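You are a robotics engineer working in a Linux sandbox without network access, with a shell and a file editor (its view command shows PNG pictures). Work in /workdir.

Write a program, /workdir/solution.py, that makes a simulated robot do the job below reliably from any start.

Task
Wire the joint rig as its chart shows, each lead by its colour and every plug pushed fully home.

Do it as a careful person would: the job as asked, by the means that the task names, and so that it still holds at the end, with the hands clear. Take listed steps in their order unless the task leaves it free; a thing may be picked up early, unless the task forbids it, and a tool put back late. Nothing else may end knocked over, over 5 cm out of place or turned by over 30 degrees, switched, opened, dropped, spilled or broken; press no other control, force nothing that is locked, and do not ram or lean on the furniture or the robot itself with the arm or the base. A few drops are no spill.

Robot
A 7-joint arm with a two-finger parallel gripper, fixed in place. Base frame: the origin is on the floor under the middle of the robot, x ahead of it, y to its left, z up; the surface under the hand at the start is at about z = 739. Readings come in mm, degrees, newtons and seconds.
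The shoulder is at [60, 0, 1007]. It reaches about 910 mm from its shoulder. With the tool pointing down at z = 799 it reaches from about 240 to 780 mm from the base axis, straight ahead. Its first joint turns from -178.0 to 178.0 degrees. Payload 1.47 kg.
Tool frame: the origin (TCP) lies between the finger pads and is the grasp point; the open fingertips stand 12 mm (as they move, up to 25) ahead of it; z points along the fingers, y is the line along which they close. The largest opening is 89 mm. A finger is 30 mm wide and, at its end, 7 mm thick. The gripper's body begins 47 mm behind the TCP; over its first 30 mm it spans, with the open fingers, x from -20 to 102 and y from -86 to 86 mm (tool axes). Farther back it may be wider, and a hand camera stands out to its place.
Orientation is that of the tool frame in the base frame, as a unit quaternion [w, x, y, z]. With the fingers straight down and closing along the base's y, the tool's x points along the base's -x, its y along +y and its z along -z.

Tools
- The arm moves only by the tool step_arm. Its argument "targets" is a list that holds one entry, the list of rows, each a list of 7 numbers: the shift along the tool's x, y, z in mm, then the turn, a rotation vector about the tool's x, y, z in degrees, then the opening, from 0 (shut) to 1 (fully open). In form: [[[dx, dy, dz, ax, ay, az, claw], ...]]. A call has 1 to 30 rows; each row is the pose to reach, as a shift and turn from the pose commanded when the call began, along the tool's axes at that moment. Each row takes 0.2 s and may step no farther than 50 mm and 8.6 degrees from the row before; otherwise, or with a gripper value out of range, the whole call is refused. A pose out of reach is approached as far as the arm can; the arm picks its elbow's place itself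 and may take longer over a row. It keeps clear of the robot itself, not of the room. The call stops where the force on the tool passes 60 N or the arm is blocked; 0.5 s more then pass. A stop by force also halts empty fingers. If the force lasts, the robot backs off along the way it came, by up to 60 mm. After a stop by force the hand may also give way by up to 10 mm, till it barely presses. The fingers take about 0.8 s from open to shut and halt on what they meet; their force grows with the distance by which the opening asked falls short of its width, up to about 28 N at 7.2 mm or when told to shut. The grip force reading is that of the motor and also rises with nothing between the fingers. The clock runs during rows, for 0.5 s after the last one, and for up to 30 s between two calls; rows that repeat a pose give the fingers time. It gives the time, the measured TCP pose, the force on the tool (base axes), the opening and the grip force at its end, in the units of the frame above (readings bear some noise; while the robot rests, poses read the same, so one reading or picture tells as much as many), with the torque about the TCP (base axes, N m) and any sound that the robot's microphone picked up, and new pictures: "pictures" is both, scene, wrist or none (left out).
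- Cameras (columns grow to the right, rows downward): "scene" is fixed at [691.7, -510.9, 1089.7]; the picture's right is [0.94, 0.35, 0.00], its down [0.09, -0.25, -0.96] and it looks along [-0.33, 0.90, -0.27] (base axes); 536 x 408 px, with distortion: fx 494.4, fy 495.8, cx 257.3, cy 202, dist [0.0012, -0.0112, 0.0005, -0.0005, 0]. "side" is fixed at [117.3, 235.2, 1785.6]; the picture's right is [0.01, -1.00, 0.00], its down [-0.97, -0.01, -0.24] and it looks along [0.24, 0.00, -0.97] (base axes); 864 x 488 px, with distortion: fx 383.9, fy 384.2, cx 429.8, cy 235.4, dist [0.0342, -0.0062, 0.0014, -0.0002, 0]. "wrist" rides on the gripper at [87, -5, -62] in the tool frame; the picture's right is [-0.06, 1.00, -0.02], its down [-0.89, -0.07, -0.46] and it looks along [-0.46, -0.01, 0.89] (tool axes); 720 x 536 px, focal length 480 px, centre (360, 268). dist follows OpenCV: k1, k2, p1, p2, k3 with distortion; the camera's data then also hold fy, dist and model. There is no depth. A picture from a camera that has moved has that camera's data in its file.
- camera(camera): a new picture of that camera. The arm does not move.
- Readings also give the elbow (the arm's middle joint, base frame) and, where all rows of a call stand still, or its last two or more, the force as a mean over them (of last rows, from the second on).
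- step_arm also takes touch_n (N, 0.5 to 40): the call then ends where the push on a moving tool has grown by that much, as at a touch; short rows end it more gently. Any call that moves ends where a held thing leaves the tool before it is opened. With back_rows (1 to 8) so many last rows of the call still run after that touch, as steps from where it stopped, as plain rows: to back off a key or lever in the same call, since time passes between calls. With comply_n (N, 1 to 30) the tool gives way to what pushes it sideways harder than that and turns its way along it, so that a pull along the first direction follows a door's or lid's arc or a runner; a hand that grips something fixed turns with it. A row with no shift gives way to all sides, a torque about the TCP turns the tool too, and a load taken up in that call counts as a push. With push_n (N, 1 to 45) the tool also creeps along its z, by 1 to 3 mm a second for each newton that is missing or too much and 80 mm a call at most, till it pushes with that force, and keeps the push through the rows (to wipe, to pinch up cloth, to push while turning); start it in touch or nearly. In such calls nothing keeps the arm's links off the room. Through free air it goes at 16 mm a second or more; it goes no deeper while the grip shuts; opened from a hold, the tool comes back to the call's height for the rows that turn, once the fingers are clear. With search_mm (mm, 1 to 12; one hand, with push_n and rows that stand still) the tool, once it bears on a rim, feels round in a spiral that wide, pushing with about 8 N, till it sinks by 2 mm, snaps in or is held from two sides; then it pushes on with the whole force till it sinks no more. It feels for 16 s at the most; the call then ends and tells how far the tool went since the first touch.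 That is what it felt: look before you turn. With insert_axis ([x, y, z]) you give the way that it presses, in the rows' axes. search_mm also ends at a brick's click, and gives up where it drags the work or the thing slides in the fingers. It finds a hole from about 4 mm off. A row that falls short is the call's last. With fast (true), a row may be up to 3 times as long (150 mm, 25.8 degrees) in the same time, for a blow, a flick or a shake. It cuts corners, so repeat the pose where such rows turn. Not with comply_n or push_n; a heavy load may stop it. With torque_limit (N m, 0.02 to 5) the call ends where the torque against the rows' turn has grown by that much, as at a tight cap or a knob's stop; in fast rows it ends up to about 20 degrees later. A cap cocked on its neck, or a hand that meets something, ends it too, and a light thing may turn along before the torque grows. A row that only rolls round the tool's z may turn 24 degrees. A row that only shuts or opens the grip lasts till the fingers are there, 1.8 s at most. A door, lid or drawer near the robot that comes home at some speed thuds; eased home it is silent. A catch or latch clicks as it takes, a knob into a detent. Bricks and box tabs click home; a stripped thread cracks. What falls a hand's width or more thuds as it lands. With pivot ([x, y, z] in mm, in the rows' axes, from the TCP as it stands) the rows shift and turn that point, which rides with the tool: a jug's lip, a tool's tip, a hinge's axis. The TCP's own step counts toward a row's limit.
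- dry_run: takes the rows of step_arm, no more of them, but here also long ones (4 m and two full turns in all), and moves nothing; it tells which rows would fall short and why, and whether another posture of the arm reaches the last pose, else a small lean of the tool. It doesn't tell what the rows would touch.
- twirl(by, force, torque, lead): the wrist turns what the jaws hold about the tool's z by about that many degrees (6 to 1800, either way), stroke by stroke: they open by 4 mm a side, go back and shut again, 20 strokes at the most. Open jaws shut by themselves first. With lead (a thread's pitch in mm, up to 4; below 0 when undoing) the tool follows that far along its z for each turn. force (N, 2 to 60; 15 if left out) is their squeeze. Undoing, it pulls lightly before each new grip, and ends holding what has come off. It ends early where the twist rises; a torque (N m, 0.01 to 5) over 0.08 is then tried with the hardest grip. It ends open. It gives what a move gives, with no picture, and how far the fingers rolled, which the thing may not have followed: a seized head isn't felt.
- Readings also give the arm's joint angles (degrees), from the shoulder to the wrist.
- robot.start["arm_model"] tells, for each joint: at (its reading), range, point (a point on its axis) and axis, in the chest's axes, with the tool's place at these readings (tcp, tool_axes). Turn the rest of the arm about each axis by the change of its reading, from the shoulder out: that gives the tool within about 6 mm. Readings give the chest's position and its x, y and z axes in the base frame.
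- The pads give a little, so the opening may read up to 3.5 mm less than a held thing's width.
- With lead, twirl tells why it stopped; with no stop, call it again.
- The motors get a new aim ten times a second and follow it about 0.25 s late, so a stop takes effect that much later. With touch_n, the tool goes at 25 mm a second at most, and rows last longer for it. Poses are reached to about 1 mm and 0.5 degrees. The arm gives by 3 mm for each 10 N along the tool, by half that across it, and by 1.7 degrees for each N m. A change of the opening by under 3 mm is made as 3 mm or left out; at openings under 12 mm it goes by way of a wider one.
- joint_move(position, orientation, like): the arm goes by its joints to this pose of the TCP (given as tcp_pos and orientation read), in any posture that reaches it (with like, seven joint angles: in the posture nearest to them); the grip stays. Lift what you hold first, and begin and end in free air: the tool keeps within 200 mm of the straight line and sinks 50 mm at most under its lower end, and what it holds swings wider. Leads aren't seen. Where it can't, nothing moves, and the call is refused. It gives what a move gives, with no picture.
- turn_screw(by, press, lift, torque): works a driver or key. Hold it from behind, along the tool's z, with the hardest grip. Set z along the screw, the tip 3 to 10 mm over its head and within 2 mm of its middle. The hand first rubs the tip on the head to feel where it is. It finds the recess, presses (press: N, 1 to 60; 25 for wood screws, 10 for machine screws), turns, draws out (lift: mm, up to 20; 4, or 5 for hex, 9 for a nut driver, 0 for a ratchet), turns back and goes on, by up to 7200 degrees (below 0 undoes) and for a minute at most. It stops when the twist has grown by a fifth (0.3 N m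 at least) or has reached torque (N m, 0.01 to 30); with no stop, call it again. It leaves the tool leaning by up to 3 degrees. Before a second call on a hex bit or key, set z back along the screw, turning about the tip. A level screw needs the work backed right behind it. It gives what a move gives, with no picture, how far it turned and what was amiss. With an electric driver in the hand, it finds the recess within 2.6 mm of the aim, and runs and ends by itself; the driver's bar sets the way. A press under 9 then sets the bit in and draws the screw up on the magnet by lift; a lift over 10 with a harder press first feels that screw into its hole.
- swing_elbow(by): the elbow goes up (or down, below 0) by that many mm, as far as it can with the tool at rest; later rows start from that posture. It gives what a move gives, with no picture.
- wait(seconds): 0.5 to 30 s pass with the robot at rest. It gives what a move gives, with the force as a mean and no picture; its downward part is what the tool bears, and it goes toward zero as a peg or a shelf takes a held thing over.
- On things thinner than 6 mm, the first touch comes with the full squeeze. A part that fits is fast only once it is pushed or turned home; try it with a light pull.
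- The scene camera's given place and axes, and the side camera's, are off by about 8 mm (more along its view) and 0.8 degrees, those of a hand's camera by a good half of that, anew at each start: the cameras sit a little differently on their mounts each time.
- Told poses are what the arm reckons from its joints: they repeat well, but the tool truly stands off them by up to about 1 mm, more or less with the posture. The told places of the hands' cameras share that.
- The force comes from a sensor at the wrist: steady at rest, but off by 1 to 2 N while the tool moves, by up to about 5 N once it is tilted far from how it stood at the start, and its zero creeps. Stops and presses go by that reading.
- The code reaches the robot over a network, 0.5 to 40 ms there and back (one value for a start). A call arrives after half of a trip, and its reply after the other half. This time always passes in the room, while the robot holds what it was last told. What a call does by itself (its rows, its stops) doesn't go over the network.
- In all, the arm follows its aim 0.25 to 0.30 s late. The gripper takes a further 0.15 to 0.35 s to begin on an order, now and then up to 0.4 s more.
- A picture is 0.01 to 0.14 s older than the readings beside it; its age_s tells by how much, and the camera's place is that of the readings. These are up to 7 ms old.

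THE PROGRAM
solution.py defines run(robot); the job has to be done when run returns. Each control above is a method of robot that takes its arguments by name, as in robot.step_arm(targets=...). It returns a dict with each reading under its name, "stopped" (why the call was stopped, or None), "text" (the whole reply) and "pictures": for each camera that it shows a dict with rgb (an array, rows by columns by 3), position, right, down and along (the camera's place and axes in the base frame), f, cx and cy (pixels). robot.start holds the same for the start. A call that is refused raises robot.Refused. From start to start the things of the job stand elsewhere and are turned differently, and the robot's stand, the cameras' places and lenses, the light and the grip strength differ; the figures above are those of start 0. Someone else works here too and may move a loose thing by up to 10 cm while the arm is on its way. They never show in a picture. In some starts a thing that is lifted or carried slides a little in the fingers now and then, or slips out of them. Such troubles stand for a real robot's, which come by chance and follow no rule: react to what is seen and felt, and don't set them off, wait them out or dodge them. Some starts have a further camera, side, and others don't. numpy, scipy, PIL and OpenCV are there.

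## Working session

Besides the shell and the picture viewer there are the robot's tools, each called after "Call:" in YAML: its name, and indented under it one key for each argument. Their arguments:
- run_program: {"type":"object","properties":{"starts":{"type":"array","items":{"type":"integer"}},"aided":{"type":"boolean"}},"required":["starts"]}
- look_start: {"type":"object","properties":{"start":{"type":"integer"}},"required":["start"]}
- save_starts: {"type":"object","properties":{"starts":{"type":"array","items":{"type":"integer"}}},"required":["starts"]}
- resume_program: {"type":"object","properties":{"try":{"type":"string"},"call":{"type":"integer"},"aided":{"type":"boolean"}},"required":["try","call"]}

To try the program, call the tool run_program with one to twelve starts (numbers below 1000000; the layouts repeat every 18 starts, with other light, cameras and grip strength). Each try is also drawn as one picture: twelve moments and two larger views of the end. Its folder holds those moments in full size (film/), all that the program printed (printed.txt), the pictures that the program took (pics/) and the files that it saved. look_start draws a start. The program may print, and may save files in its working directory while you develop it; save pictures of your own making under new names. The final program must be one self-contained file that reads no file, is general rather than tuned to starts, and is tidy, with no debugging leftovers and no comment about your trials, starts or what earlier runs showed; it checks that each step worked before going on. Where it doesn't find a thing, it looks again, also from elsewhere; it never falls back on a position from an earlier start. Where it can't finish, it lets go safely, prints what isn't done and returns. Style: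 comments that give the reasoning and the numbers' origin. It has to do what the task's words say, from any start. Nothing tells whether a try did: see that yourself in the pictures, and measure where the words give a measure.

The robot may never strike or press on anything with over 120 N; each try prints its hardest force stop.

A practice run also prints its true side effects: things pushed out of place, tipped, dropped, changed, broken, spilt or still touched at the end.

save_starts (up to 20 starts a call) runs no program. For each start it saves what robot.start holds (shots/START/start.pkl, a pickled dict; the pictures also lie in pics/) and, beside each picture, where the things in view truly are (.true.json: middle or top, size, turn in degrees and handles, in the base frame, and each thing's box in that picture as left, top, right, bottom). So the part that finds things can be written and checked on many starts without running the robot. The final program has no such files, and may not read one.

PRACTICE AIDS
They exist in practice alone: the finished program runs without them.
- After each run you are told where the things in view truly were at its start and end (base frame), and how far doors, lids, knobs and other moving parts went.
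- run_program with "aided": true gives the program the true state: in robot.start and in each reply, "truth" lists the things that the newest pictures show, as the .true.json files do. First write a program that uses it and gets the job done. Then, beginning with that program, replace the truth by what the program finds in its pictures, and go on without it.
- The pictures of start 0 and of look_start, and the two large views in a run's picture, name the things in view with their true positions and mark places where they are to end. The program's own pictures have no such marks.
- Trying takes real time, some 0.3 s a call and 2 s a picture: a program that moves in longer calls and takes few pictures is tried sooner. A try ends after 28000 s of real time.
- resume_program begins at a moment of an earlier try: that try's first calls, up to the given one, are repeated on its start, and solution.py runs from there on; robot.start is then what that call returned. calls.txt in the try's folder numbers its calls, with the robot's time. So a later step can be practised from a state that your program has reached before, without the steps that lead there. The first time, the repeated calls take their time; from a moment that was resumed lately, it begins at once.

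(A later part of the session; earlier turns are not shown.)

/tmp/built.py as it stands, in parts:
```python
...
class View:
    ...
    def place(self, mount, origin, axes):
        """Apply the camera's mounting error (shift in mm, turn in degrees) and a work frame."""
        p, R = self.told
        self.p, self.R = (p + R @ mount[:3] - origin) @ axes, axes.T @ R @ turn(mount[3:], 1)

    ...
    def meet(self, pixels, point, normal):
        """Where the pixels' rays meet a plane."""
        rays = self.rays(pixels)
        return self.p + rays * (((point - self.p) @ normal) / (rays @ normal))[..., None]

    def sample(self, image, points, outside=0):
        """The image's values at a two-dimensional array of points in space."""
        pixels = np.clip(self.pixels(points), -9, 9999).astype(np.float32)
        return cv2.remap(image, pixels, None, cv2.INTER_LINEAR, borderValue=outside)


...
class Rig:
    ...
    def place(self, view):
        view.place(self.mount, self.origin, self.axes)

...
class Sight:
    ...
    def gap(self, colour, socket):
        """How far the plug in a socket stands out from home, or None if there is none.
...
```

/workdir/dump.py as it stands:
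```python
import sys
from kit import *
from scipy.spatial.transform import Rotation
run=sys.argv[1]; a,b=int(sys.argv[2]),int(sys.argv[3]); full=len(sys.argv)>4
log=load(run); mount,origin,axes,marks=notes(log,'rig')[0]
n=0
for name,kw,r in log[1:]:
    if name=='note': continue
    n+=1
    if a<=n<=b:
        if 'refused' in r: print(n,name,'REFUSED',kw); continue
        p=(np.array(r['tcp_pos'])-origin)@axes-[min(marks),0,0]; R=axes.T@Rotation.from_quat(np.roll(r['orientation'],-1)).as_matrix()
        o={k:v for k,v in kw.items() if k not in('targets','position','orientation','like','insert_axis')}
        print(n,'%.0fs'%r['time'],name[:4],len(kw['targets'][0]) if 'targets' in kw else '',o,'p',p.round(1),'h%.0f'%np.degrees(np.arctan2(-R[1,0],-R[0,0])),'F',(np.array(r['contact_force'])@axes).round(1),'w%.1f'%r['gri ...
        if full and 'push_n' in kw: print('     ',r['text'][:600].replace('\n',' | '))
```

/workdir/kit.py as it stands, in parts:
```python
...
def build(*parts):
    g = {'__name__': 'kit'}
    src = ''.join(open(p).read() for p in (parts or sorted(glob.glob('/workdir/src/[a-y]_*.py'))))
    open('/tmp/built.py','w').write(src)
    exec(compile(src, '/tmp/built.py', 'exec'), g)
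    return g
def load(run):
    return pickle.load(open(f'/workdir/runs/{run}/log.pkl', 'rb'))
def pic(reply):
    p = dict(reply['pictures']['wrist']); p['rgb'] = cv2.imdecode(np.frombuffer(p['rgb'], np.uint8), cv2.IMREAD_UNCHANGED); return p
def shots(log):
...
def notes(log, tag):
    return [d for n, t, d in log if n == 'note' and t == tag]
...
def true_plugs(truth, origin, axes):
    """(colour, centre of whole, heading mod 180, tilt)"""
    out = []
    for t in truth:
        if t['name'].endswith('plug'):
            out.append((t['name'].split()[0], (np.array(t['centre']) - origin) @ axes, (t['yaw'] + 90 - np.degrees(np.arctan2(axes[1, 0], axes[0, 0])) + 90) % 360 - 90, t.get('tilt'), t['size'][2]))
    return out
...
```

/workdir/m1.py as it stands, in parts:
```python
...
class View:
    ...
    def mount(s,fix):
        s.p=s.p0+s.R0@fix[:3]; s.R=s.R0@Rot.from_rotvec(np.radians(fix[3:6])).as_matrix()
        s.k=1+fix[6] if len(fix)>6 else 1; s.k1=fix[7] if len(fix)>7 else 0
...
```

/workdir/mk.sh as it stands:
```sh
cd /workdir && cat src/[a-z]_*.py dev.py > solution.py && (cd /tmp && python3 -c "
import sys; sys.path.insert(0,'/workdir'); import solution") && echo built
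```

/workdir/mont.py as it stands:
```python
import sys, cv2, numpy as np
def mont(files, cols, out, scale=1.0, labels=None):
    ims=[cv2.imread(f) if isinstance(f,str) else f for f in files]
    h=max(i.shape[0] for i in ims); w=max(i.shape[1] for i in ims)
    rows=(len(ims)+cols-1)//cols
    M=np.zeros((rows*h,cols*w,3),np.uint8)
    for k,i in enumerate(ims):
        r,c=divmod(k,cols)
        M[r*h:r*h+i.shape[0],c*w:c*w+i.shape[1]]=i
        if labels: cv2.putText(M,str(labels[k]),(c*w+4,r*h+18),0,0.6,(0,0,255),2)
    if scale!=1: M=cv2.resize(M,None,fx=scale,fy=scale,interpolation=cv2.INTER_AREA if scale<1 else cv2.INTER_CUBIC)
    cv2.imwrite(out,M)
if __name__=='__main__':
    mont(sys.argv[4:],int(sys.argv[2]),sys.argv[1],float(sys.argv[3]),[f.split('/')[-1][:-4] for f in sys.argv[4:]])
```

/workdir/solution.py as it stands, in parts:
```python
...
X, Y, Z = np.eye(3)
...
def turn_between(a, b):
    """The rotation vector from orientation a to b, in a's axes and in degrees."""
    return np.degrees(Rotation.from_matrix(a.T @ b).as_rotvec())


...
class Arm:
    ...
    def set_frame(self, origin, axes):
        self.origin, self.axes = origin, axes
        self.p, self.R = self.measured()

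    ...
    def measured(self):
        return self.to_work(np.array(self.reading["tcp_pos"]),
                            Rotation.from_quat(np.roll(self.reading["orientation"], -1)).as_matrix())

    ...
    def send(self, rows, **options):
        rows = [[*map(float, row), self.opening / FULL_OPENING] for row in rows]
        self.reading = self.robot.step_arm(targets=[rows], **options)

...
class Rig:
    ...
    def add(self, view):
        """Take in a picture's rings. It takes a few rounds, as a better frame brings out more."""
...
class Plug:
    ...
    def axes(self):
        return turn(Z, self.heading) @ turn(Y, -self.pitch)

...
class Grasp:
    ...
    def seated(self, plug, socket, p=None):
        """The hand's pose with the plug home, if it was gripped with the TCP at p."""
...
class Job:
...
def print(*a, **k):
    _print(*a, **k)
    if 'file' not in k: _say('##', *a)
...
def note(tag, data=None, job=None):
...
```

```bash
cd /workdir && ls runs/014_start8/ runs/014_start8/film runs/014_start8/pics | head -60; cat > showlog.py <<'E'
import sys
from kit import *
from mont import mont
# usage: run cols scale call numbers...  (nearest picture at or after that call)
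run=sys.argv[1]; cols=int(sys.argv[2]); sc=float(sys.argv[3]); want=[]
for a in sys.argv[4:]:
    want+= [('r',)+tuple(map(int,a.split('-')))] if '-' in a else [('n',int(a))]
log=load(run); n=0; P=[]
for name,kw,r in log[1:]:
    if name=='note': continue
    n+=1
    if r.get('pictures',{}).get('wrist'): P.append((n,r))
ims=[]
for w in want:
    sel=[x for x in P if w[1]<=x[0]<=w[2]] if w[0]=='r' else [next(x for x in P if x[0]>=w[1])]
    for n,r in sel:
        im=cv2.cvtColor(pic(r)['rgb'],cv2.COLOR_RGB2BGR); cv2.putText(im,str(n),(10,30),0,1,(0,0,255),2); ims.append(im)
if os.path.exists('v/a.png'): os.remove('v/a.png')
mont(ims,cols,'v/a.png',sc)
E
python3 showlog.py 014_start8 3 0.75 285-298 316-323
```

```text
runs/014_start8/:
calls.txt
film
film.png
log.pkl
pics
printed.txt
solution.py
trace.txt

runs/014_start8/film:
00_0s.png
01_36s.png
02_61s.png
03_98s.png
04_124s.png
05_175s.png
06_222s.png
07_316s.png
08_392s.png
09_542s.png
10_633s.png
11_740s.png

runs/014_start8/pics:
000_scene.json
000_scene.png
000_side.json
000_side.png
000_wrist.json
000_wrist.png
002_wrist.json
002_wrist.png
004_wrist.json
004_wrist.png
007_wrist.json
007_wrist.png
009_wrist.json
009_wrist.png
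012_wrist.json
012_wrist.png
014_wrist.json
014_wrist.png
017_wrist.json
017_wrist.png
020_wrist.json
020_wrist.png
022_wrist.json
022_wrist.png
025_wrist.json
025_wrist.png
027_wrist.json
027_wrist.png
031_wrist.json
031_wrist.png
034_wrist.json
034_wrist.png
036_wrist.json
036_wrist.png
038_wrist.json
```

View /workdir/v/a.png

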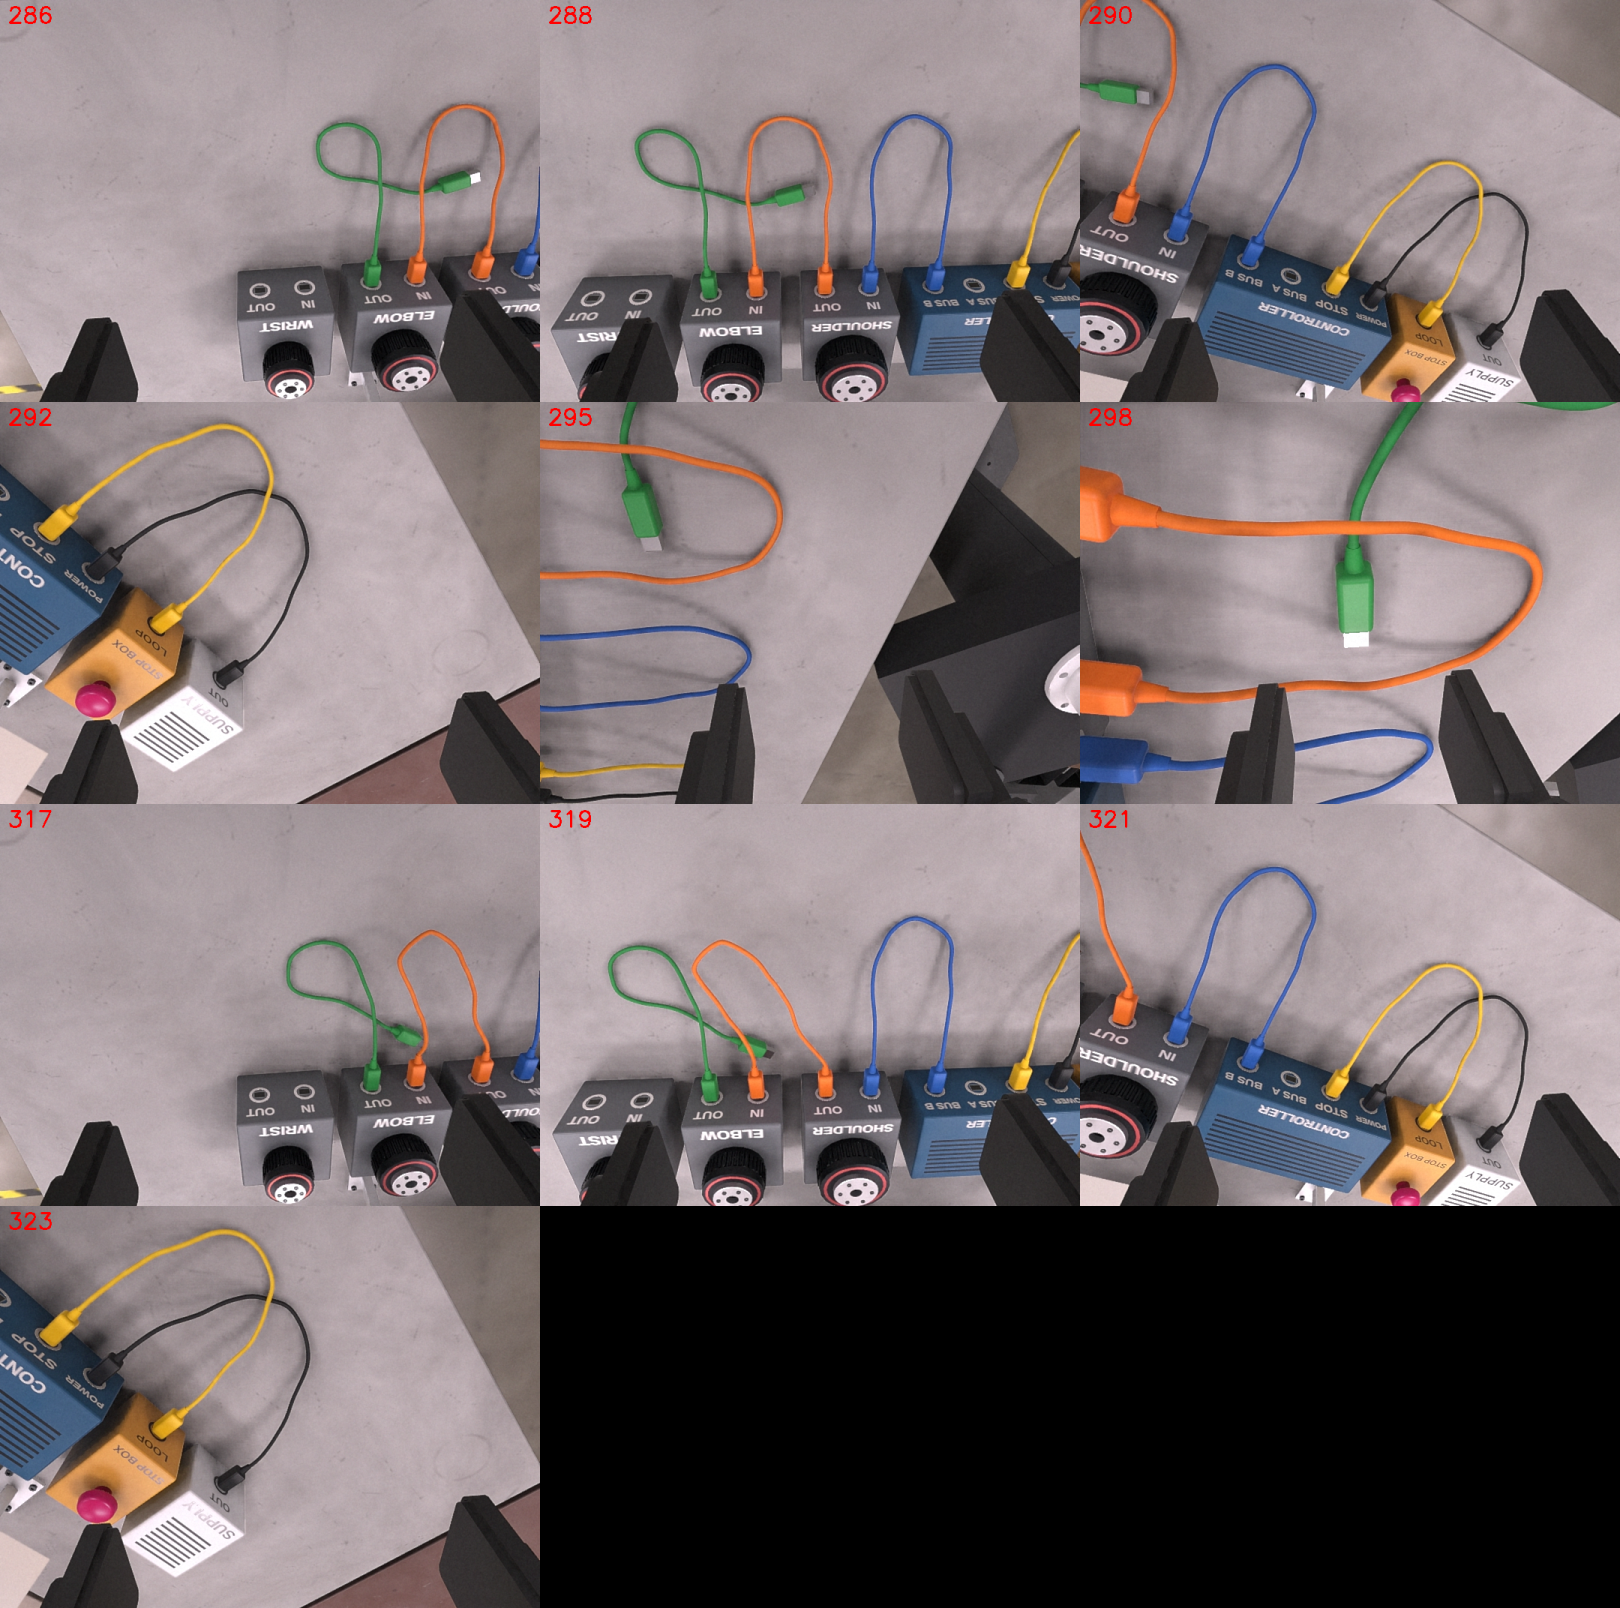

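```bash
cd /workdir && cat > mkres.py <<'E'
"""mkres.py RUN CALL [codefile]: build solution.py that takes up an earlier try at that call."""
import sys, subprocess
from kit import *
run, call = sys.argv[1], int(sys.argv[2])
code = open(sys.argv[3]).read() if len(sys.argv) > 3 else 'job.run()\nnote("end", None, job)\n'
log = load(run); mount, origin, axes, marks = notes(log, 'rig')[0]
n = 0; seated = set(); k = None
for name, kw, r in log[1:]:
    if name == 'note':
        if kw == 'choice': k = r[1]
        if kw == 'resumed': seated = set(r[0]); n = r[1]
        continue
    n += 1
    if n > call: break
    if 'snap' in str(r.get('heard')): seated.add(k)
subprocess.run('sh mk.sh', shell=True)
open('solution.py', 'a').write(f'''
def _run(robot):
    job = Job(robot); rig = job.rig; arm = job.arm; SPY.n = {call}
    rig.mount, rig.origin, rig.axes, rig.marks = np.array({mount.tolist()}), np.array({origin.tolist()}), np.array({axes.tolist()}), {list(map(float, marks))}
    rig.scatter = 0; arm.set_frame(rig.origin, rig.axes)
    note('rig', (rig.mount, rig.origin, rig.axes, rig.marks), job); note('resumed', ({sorted(seated)}, {call}))
    job.wiring = {{0: 'black', 2: 'black', 1: 'yellow', 3: 'yellow', 5: 'blue', 6: 'blue', 7: 'orange', 8: 'orange', 9: 'green', 10: 'green'}}
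    job.seated = set({sorted(seated)})
    job.find_rig = job.find_wiring = lambda: None
    if robot.start['grasp_force'] > 10: arm.opening = 0
''' + ''.join('    ' + l + '\n' for l in code.splitlines()))
print('seated', sorted(seated))
E
cat > /tmp/x1.py <<'E'
p0=arm.p.copy(); R=arm.R
def st(tag):
    at,ax=arm.measured(); print(tag,(at-p0-19*Y).round(1),(np.array(arm.reading['contact_force'])@arm.axes).round(1),turn_between(R,ax).round(1),arm.reading.get('heard'),str(arm.reading['stopped'])[:30])
for d in range(8,27,1):
    arm.send([np.r_[(8 if d==8 else 1)*Y@R,0,0,0]]*2); st('cmd %d'%(d-19))
E
python3 mkres.py 014_start3 168 /tmp/x1.py; sed -n 165,171p runs/014_start3/calls.txt | cut -c1-150
```

```text
built
seated [1, 3, 5, 6, 8]
165 348.2 s step_arm
166 350.3 s step_arm
167 354.7 s step_arm
168 356.3 s step_arm
169 374.0 s step_arm
170 375.6 s step_arm
171 376.7 s step_arm
```

Call:
resume_program:
  try: "runs/014_start3"
  call: 168
  aided: true

```text
start 3: the program ran to its end; ended at 356 s after 0 calls; force stops 0; side effects: jr black lead a is still touched; picture: runs/015_start3/film.png
truly, at the start (base frame, mm): black lead middle [88.0, 591.0, 740.0]; black plug middle [59.0, 685.0, 744.0], turned -29.0 degrees; black plug middle [131.0, 727.0, 744.0], turned -4.0 degrees; yellow lead middle [191.0, 502.0, 740.0]; yellow plug middle [239.0, 622.0, 744.0], turned -40.0 degrees; yellow plug middle [283.0, 581.0, 744.0], turned -27.0 degrees; blue lead middle [283.0, 369.0, 742.0]; blue plug middle [314.0, 462.0, 744.0], turned -15.0 degrees; blue plug middle [395.0, 441.0, 744.0], turned -14.0 degrees; orange lead middle [336.0, 167.0, 736.0]; orange plug middle [404.0, 296.0, 744.0], turned -38.0 degrees; orange plug middle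 [430.0, 208.0, 745.0], turned -24.0 degrees; green lead middle [303.0, 271.0, 740.0]; green plug middle [265.0, 381.0, 745.0], turned 10.0 degrees; green plug middle [403.0, 385.0, 744.0], turned -31.0 degrees
truly, at the end (base frame, mm): black lead middle [79.0, 646.0, 748.0]; black plug middle [122.0, 769.0, 776.0], turned -42.0 degrees; black plug middle [135.0, 731.0, 744.0], turned -6.0 degrees; yellow lead middle [181.0, 583.0, 759.0]; yellow plug middle [211.0, 716.0, 777.0], turned -43.0 degrees; yellow plug middle [309.0, 625.0, 776.0], turned -43.0 degrees; blue lead middle [315.0, 486.0, 760.0]; blue plug middle [385.0, 554.0, 777.0], turned -43.0 degrees; blue plug middle [444.0, 500.0, 777.0], turned -43.0 degrees; orange lead middle [453.0, 278.0, 749.0]; orange plug middle [410.0, 363.0, 744.0], turned -20.0 degrees; orange plug middle [544.0, 408.0, 776.0], turned -43.0 degrees; green lead middle [306.0, 307.0, 740.0]; green plug middle [307.0, 443.0, 745.0], turned 3.0 degrees; green plug middle [403.0, 385.0, 744.0], turned -30.0 degrees
CRASH Traceback (most recent call last):
  File "solution.py", line 1151, in run
    _run(SPY)
    ~~~~^^^^^
  File "solution.py", line 1159, in _run
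    job = Job(robot); rig = job.rig; arm = job.arm; SPY.n = 168
  File "solution.py", line 723, in __init__
    self.arm, self.rig = Arm(robot), Rig()
                         ~~~^^^^^^^
  File "solution.py", line 112, in __init__
    camera = robot.start["pictures"]["wrist"]
             ~~~~~~~~~~~~~~~~~~~~~~~^^^^^^^^^
KeyError: 'wrist'

real 0 s, cpu 0 s, calls 0
```

```bash
cd /workdir && python3 - <<'E'
s=open('mkres.py').read()
s=s.replace("""    job = Job(robot); rig = job.rig; arm = job.arm; SPY.n = {call}
""","""    SPY.n = {call}; note('resumed', ({sorted(seated)}, {call}))
    robot.start['pictures'] = robot.camera(camera='wrist')['pictures']
    job = Job(robot); rig = job.rig; arm = job.arm
""").replace("; note('resumed', ({sorted(seated)}, {call}))\n    job.wiring","\n    job.wiring")
open('mkres.py','w').write(s)
for f in ('dump.py','showlog.py'):
    s=open(f).read()
    s=s.replace("    if name=='note': continue\n","    if name=='note':\n        if kw=='resumed': n=r[1]\n        continue\n")
    open(f,'w').write(s)
E
python3 mkres.py 014_start3 168 /tmp/x1.py; tail -20 solution.py | cut -c1-150
```

```text
built
seated [1, 3, 5, 6, 8]
    finally:
        _pickle.dump(SPY.log, open('log.pkl', 'wb'))
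        print('real %.0f s, cpu %.0f s, calls %d' % (_time.time() - t0, _time.process_time() - c0, SPY.n))

def _run(robot):
    SPY.n = 168; note('resumed', ([1, 3, 5, 6, 8], 168))
    robot.start['pictures'] = robot.camera(camera='wrist')['pictures']
    job = Job(robot); rig = job.rig; arm = job.arm
    rig.mount, rig.origin, rig.axes, rig.marks = np.array([0.5694480282096481, -5.557055369954508, -6.231284386376418, 0.08023528964424802, 0.22516630
    rig.scatter = 0; arm.set_frame(rig.origin, rig.axes)
    note('rig', (rig.mount, rig.origin, rig.axes, rig.marks), job)
    job.wiring = {0: 'black', 2: 'black', 1: 'yellow', 3: 'yellow', 5: 'blue', 6: 'blue', 7: 'orange', 8: 'orange', 9: 'green', 10: 'green'}
    job.seated = set([1, 3, 5, 6, 8])
    job.find_rig = job.find_wiring = lambda: None
    if robot.start['grasp_force'] > 10: arm.opening = 0
    p0=arm.p.copy(); R=arm.R
    def st(tag):
        at,ax=arm.measured(); print(tag,(at-p0-19*Y).round(1),(np.array(arm.reading['contact_force'])@arm.axes).round(1),turn_between(R,ax).round(1),a
    for d in range(8,27,1):
        arm.send([np.r_[(8 if d==8 else 1)*Y@R,0,0,0]]*2); st('cmd %d'%(d-19))
```

Call:
resume_program:
  try: "runs/014_start3"
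  call: 168
  aided: true

```text
start 3: the program ran to its end; ended at 375 s after 20 calls; force stops 0; side effects: jr black lead a is still touched; picture: runs/016_start3/film.png
truly, at the start (base frame, mm): black lead middle [88.0, 591.0, 740.0]; black plug middle [59.0, 685.0, 744.0], turned -29.0 degrees; black plug middle [131.0, 727.0, 744.0], turned -4.0 degrees; yellow lead middle [191.0, 502.0, 740.0]; yellow plug middle [239.0, 622.0, 744.0], turned -40.0 degrees; yellow plug middle [283.0, 581.0, 744.0], turned -27.0 degrees; blue lead middle [283.0, 369.0, 742.0]; blue plug middle [314.0, 462.0, 744.0], turned -15.0 degrees; blue plug middle [395.0, 441.0, 744.0], turned -14.0 degrees; orange lead middle [336.0, 167.0, 736.0]; orange plug middle [404.0, 296.0, 744.0], turned -38.0 degrees; orange plug middle [430.0, 208.0, 745.0], turned -24.0 degrees; green lead middle [303.0, 271.0, 740.0]; green plug middle [265.0, 381.0, 745.0], turned 10.0 degrees; green plug middle [403.0, 385.0, 744.0], turned -31.0 degrees
truly, at the end (base frame, mm): black lead middle [82.0, 661.0, 749.0]; black plug middle [135.0, 782.0, 777.0], turned -43.0 degrees; black plug middle [144.0, 741.0, 744.0], turned -11.0 degrees; yellow lead middle [181.0, 583.0, 759.0]; yellow plug middle [211.0, 716.0, 777.0], turned -43.0 degrees; yellow plug middle [309.0, 625.0, 776.0], turned -43.0 degrees; blue lead middle [315.0, 486.0, 760.0]; blue plug middle [385.0, 554.0, 777.0], turned -43.0 degrees; blue plug middle [444.0, 500.0, 777.0], turned -43.0 degrees; orange lead middle [453.0, 278.0, 749.0]; orange plug middle [410.0, 363.0, 744.0], turned -20.0 degrees; orange plug middle [544.0, 408.0, 776.0], turned -43.0 degrees; green lead middle [306.0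, 307.0, 740.0]; green plug middle [307.0, 443.0, 745.0], turned 3.0 degrees; green plug middle [403.0, 385.0, 744.0], turned -30.0 degrees
cmd -11 [  0.5 -10.8   0.2] [-0.3  0.2 -0.7] [0. 0. 0.] None None
cmd -10 [ 1.  -9.7  0.7] [1.  0.5 0.2] [ 0.1 -0.1  0.1] None None
cmd -9 [ 0.6 -9.   0.7] [ 2.1 -1.6  0.4] [0.4 0.  0.3] None None
cmd -8 [ 0.5 -8.5  0.6] [ 2.9 -2.9  1.7] [ 0.5 -0.1  0.3] None None
cmd -7 [ 0.9 -8.   0.7] [ 3.  -3.8  1.5] [0.5 0.2 0.3] None None
cmd -6 [ 0.8 -7.6  0.6] [ 3.9 -5.3  2.5] [0.4 0.  0.3] None None
cmd -5 [ 0.5 -6.8  0.8] [ 5.  -7.6  2.3] [0.7 0.3 0.4] None None
cmd -4 [ 0.4 -6.3  0.8] [ 6.5 -8.7  3.2] [0.7 0.3 0.4] None None
cmd -3 [ 0.5 -6.1  0.7] [  7.1 -10.3   4. ] [0.7 0.3 0.4] None None
cmd -2 [ 0.5 -5.6  0.8] [  7.3 -11.9   4.6] [0.6 0.5 0.5] None None
cmd -1 [ 0.5 -5.2  0.8] [  7.3 -13.5   4.6] [0.6 0.5 0.5] None None
cmd 0 [ 0.5 -5.1  0.8] [  7.5 -14.2   5. ] [0.8 0.6 0.5] None None
cmd 1 [ 0.3 -4.4  0.9] [  9.3 -16.9   5.8] [0.9 0.7 0.5] None None
cmd 2 [ 0.4 -1.6  0.8] [  8.4 -14.7   5. ] [0.8 0.6 0.5] None None
cmd 3 [ 0.4 -1.6  0.8] [  8.5 -15.9   5.4] [0.8 0.6 0.5] None None
cmd 4 [ 0.2 -0.6  0.9] [  8.1 -14.8   4.7] [0.8 0.7 0.5] snap None
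cmd 5 [ 0.2 -0.   0.9] [  9.3 -17.4   5.5] [0.8 0.6 0.5] None None
cmd 6 [ 0.2 -0.   0.9] [ 10.3 -19.9   5.8] [0.9 0.7 0.4] None None
cmd 7 [ 0.2 -0.   0.9] [ 11.2 -22.3   6.8] [0.9 0.7 0.4] None None
real 24 s, cpu 0 s, calls 188
```

```bash
cd /workdir && python3 - <<'E'
import json,glob,pickle,numpy as np,cv2
d=pickle.load(open('shots/3/start.pkl','rb')); print(d['pictures'].keys())
t=json.load(open(glob.glob('shots/3/pics/*scene*.true.json')[0])); print(type(t)); 
L=t if isinstance(t,list) else t['things']
for x in L: print({k:x[k] for k in x if k in('name','centre','yaw','top')})
print([ (n,'side' in pickle.load(open(f'shots/{n}/start.pkl','rb'))['pictures']) for n in range(24)])
E
```

```text
dict_keys(['scene', 'wrist', 'side'])
<class 'dict'>
{'name': 'black lead', 'centre': [88.0, 591.0, 740.0]}
{'name': 'black plug', 'centre': [59.0, 685.0, 744.0], 'yaw': -29.0}
{'name': 'black plug', 'centre': [131.0, 727.0, 744.0], 'yaw': -4.0}
{'name': 'yellow lead', 'centre': [191.0, 502.0, 740.0]}
{'name': 'yellow plug', 'centre': [239.0, 622.0, 744.0], 'yaw': -40.0}
{'name': 'yellow plug', 'centre': [283.0, 581.0, 744.0], 'yaw': -27.0}
{'name': 'blue lead', 'centre': [283.0, 369.0, 742.0]}
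{'name': 'blue plug', 'centre': [314.0, 462.0, 744.0], 'yaw': -15.0}
{'name': 'blue plug', 'centre': [395.0, 441.0, 744.0], 'yaw': -14.0}
{'name': 'orange lead', 'centre': [336.0, 167.0, 736.0]}
{'name': 'orange plug', 'centre': [404.0, 296.0, 744.0], 'yaw': -38.0}
{'name': 'orange plug', 'centre': [430.0, 208.0, 745.0], 'yaw': -24.0}
{'name': 'green lead', 'centre': [303.0, 271.0, 740.0]}
{'name': 'green plug', 'centre': [265.0, 381.0, 745.0], 'yaw': 10.0}
{'name': 'green plug', 'centre': [403.0, 385.0, 744.0], 'yaw': -31.0}
[(0, True), (1, True), (2, True), (3, True), (4, True), (5, True), (6, True), (7, True), (8, True), (9, True), (10, True), (11, True), (12, True), (13, True), (14, True), (15, True), (16, True), (17, True), (18, True), (19, True), (20, True), (21, True), (22, True), (23, True)]
```

```bash
cd /workdir && cat > t11.py <<'E'
import json,glob,pickle,numpy as np,cv2,os
from mont import mont
ims=[]
for n in range(18):
    c=pickle.load(open(f'shots/{n}/start.pkl','rb'))['pictures']['side']
    L=json.load(open(glob.glob(f'shots/{n}/pics/*side*.true.json')[0]))['things']
    P=np.array([x['centre'] for x in L if 'plug' in x['name']]); m=P.mean(0)
    u=np.linalg.svd(P-m)[2][0]; u[2]=0; u*=np.sign(-u[1]); v=np.cross([0,0,1],u)
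    g=m+np.arange(-520,560)[None,:,None]*u+np.arange(190,-230,-1)[:,None,None]*v
    R=np.array([c['right'],c['down'],c['along']]); K=np.array([[c['f'],0,c['cx']],[0,c.get('fy',c['f']),c['cy']],[0,0,1]])
    px=cv2.projectPoints(((g-c['position'])@R.T).reshape(-1,3),np.zeros(3),np.zeros(3),K,np.array(c.get('dist',[0]*5),float))[0].reshape(g.shape[0],g.shape[1],2).astype(np.float32)
    im=cv2.remap(c['rgb'][...,::-1].copy(),px,None,cv2.INTER_CUBIC); cv2.putText(im,str(n),(10,50),0,1.8,(0,0,255),3); ims.append(im)
if os.path.exists('v/a.png'): os.remove('v/a.png')
mont(ims,3,'v/a.png',0.58)
E
python3 t11.py
```

```text
(no output)
```

View /workdir/v/a.png

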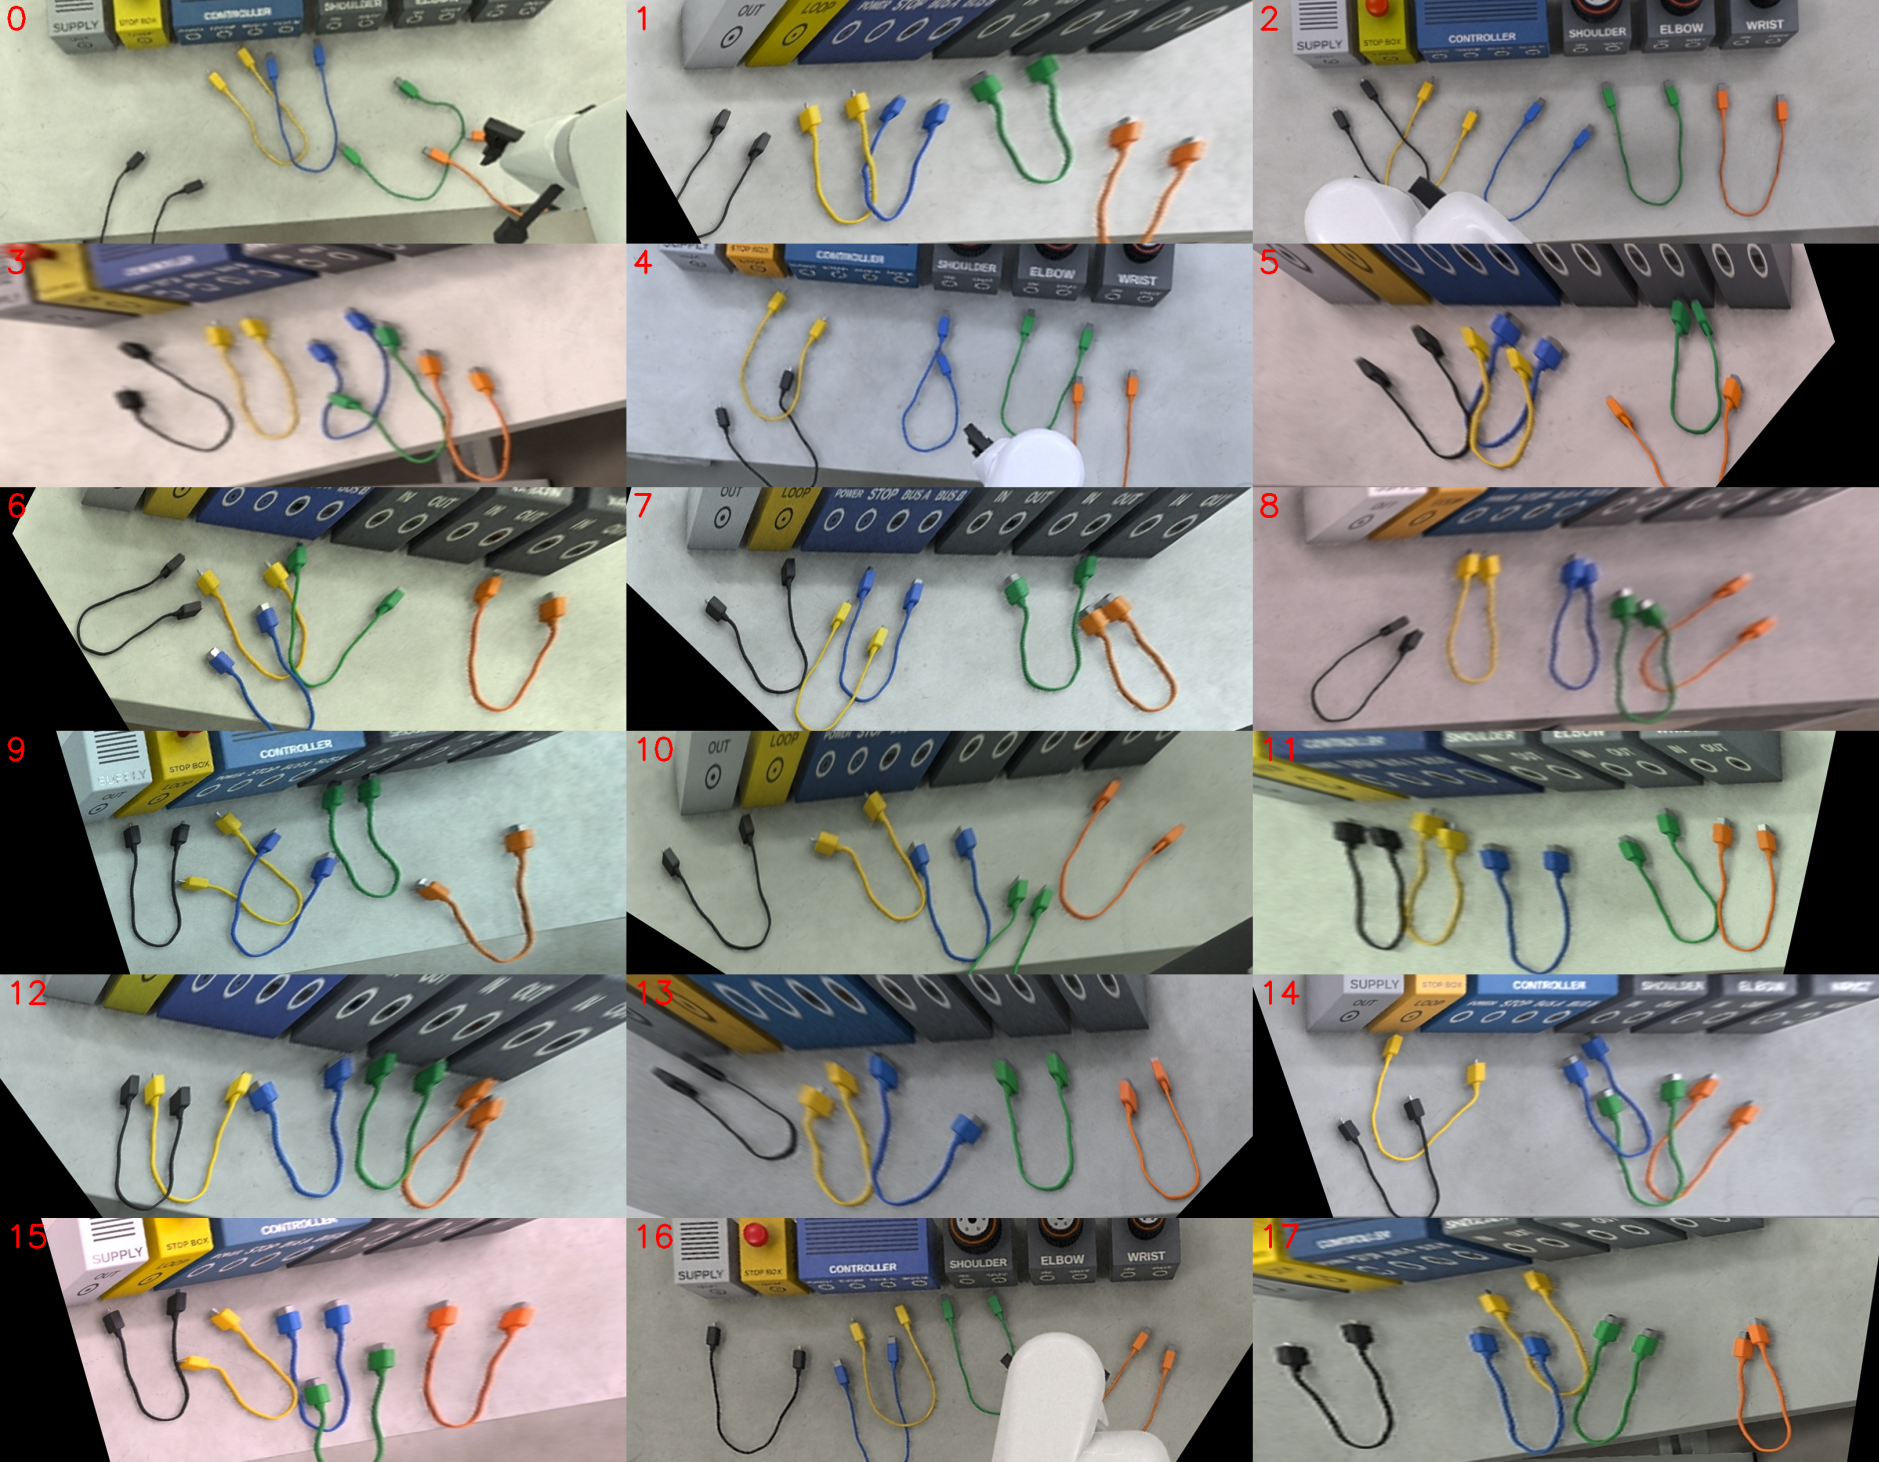

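```bash
cd /workdir && cat >> kit.py <<'E'
WIRING={0:'black',2:'black',1:'yellow',3:'yellow',5:'blue',6:'blue',7:'orange',8:'orange',9:'green',10:'green'}
def surveys(G, run, every=1):
    """(call, [sights], seated, truth plugs, sockets) for each survey of a logged run"""
    from scipy.spatial.transform import Rotation
    log=load(run); mount,origin,axes,marks=notes(log,'rig')[0]; sockets=np.array([[x,0,40] for x in sorted(marks)])
    n=0; seated=set(); pics=[]; k=None; count=0
    for name,kw,r in log[1:]:
        if name!='note':
            n+=1
            if 'snap' in str(r.get('heard')): seated.add(k)
            if r.get('pictures',{}).get('wrist'): pics.append(r)
        elif kw=='choice': k=r[1]
        elif kw=='resumed': seated=set(r[0]); n=r[1]
        elif kw=='survey':
            count+=1
            if (count-1)%every: continue
            out=[]; T={}
            for r in pics[-4:]:
                v=G['View'](pic(r)); v.place(mount,origin,axes)
                tp=(np.array(r['tcp_pos'])-origin)@axes; tR=axes.T@Rotation.from_quat(np.roll(r['orientation'],-1)).as_matrix()
                solids=[tp+G['block'](*b)@tR.T for b in G['hand_parts'](r['gripper_width'])[:6]]+[G['block']((x-50,x+50),(-1,110),(0,142)) for x in marks if abs(x-v.p[0])<600]
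                s=G['Sight'](v,solids); s.solids=solids; out.append(s)
                for c,at,h,tl,L in true_plugs(r.get('truth') or [],origin,axes): T[c,tuple((at/8).round())]=(c,at,h,L)
            yield n,out,set(seated),list(T.values()),sockets
E
cat > t12.py <<'E'
from kit import *
G=build()
for run in ('014_start3','014_start8'):
    for n,S,seated,T,so in surveys(G,run,5):
        print(n,' | '.join(('*' if k in seated else '')+str(k)+' '+' '.join('-' if g is None else '%.1f'%g for g in [s.gap(c,so[k]) for s in sorted(S,key=lambda s:abs(s.view.meet(s.view.centre,np.zeros(3),G['Z'])[0]-so[k,0]))[:2]]) for k,c in sorted(WIRING.items())))
E
python3 t12.py
```

```text
38 0 - - | 1 - - | 2 - - | 3 - - | 5 - - | 6 - - | 7 - - | 8 - - | 9 - - | 10 - -
157 0 - - | *1 - - | 2 - - | *3 - - | *5 - - | *6 - - | 7 - - | *8 - 0.2 | 9 - - | 10 - -
312 0 - - | *1 - - | *2 - - | *3 - - | *5 - - | *6 - - | 7 - - | *8 0.5 -0.2 | 9 - - | 10 - -
438 0 - - | *1 0.8 2.0 | *2 - - | *3 1.2 0.0 | *5 -1.5 - | *6 - - | *7 - -0.5 | *8 - - | 9 - - | *10 - -
35 0 - - | 1 - - | 2 - - | 3 - - | 5 - - | 6 - - | 7 - - | 8 - - | 9 - - | 10 - -
148 *0 - - | 1 - - | *2 - - | 3 - - | 5 - - | 6 - - | *7 - -0.2 | *8 - - | 9 - - | 10 - -
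264 *0 - - | *1 0.2 2.2 | *2 - - | *3 0.5 0.0 | *5 -0.8 - | *6 - -0.8 | *7 - 0.2 | *8 - - | 9 - - | 10 - -
387 *0 - - | *1 0.2 2.0 | *2 - - | *3 0.2 0.0 | *5 -1.5 - | *6 - -0.8 | *7 - 0.8 | *8 - - | *9 - - | 10 - -
```

```bash
cd /workdir && cat > t12.py <<'E'
from kit import *
from mont import mont
G=build(); globals().update({k:G[k] for k in('X','Y','Z','BODY','PIN')})
ims=[]
for run,N in (('014_start3',536),('014_start8',387)):
    for n,S,seated,T,so in surveys(G,run,1):
        if n!=N: continue
        for j in (0,1):
          for k,c in sorted(WIRING.items()):
            s=sorted(S,key=lambda s:abs(s.view.p[0]-so[k,0]))[j]
            gaps=np.arange(-40,30,0.5); edge=so[k]-(32-0.9)*Y-7.1*Z
            pr=edge-gaps[:,None,None]*Y+np.arange(-20,20,0.5)[:,None]*X
            a=s.view.sample(s.view.rgb,pr)[...,::-1].copy(); b=s.view.sample(s.strengths[c]*s.seen,pr); b=cv2.cvtColor((b*80).clip(0,255).astype(np.uint8),cv2.COLOR_GRAY2BGR)
            a[80,::3]=(0,0,255); ims.append(np.hstack([a,b]))
os.remove('v/a.png'); mont(ims,10,'v/a.png',1.15)
E
python3 t12.py
```

```text
(no output)
```

View /workdir/v/a.png

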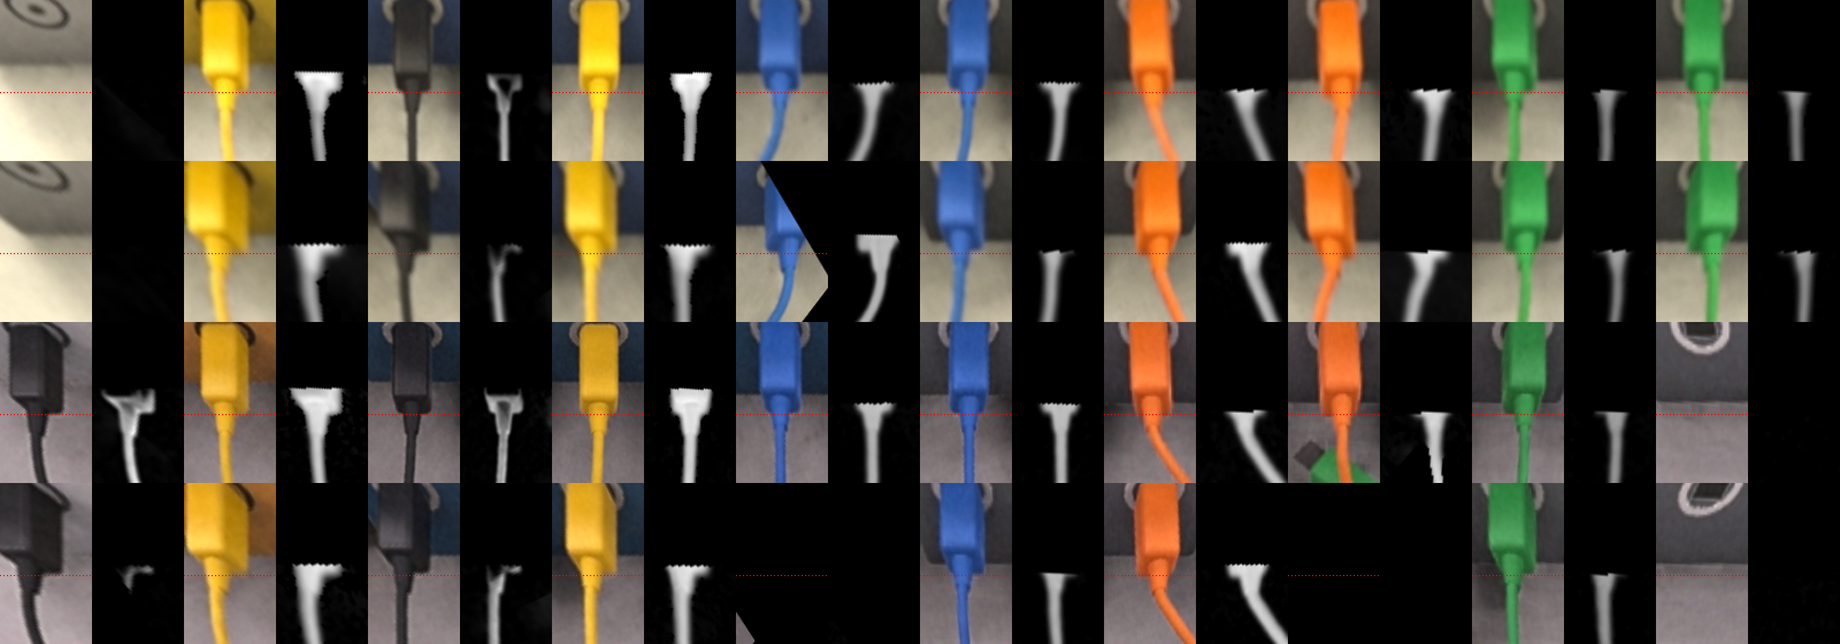

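```bash
cd /workdir && python3 - <<'E'
from kit import *
log=[x for x in load('014_start3') if x[0]!='note']
r=log[172][2]; print({k:(v if k not in('text','truth') else '') for k,v in r.items()})
print(r['text'][-500:])
import collections
print(collections.Counter(k for x in log for k in x[2]))
G=build()
ims=[]
from mont import mont
for run in ['014_start3','014_start8']:
    n,S,*_=next(surveys(G,run))
    so=_[-1]
    g=np.stack(np.meshgrid(so[0,0]+np.arange(-400,1200.),np.arange(100,-450.,-1),0),-1)[:,:,0]
    im=np.max([s.view.sample((s.view.rgb*s.seen[...,None]).astype(np.uint8),g) for s in S],0)[...,::-1].copy()
    for u in range(-300,1200,100): cv2.putText(im,str(u),(u+400,20),0,0.5,(0,0,255),1); im[20:30,u+400]=255
    ims.append(im)
os.remove('v/a.png'); mont(ims,1,'v/a.png',0.8)
E
```

```text
{'stopped': None, 'text': '', 'time': 394.5, 'tcp_pos': [122.0, 764.1, 796.8], 'orientation': [0.113, -0.401, 0.906, 0.073], 'contact_force': [-6.7, -1.3, -1.6], 'mean force': [-5.78, -4.75, -1.13], 'wrist_torque': [-0.13, 0.19, 0.13], 'gripper_width': 16.0, 'grasp_force': 28.5, 'joint angles': [89.6, 66.3, -5.2, 46.2, -4.0, 54.3, -137.7], 'elbow': [66.8, 288.9, 1077.1], 'out of reach, approached as far as the arm can': 'row 4 (row 4: the arm is stretched; short by 0.0 mm and 0.0 degrees)', "joints allow a turn about the tool's z of": [330.0, -40.0], 'the tool went since the first touch': [3.0, 1.0, 0.4], 'chest position': [-0.0, 0.0, 1006.9], 'chest axes': [[1.0, 0.0, 0.0001], [0.0, 1.0, 0.0], [-0.0001, 0.0, 1.0]], 'truth': '', 'pictures': {}}
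1.13]
wrist_torque: [-0.13, 0.19, 0.13]
gripper_width: 16.0
grasp_force: 28.5
joint angles: [89.6, 66.3, -5.2, 46.2, -4.0, 54.3, -137.7]
elbow: [66.8, 288.9, 1077.1]
out of reach, approached as far as the arm can: row 4 (row 4: the arm is stretched; short by 0.0 mm and 0.0 degrees)
joints allow a turn about the tool's z of: [330.0, -40.0]
the tool went since the first touch: [3.0, 1.0, 0.4]
chest position: [-0.0, 0.0, 1006.9]
chest axes: [[1.0, 0.0, 0.0001], [0.0, 1.0, 0.0], [-0.0001, 0.0, 1.0]]
Counter({'stopped': 537, 'text': 537, 'time': 537, 'tcp_pos': 537, 'orientation': 537, 'contact_force': 537, 'wrist_torque': 537, 'gripper_width': 537, 'grasp_force': 537, 'joint angles': 537, 'elbow': 537, 'chest position': 537, 'chest axes': 537, 'truth': 537, 'pictures': 537, "joints allow a turn about the tool's z of": 383, 'mean force': 193, 'stops so far': 85, 'the tool went since the first touch': 20, 'out of reach, approached as far as the arm can': 10, 'heard': 9, 'stopped in row 4': 9, 'stopped in row 15': 3, 'stopped in row 5': 3, 'arm_model': 1, 'stopped in row 13': 1, 'stopped in row 12': 1, 'stopped in row 14': 1})
```

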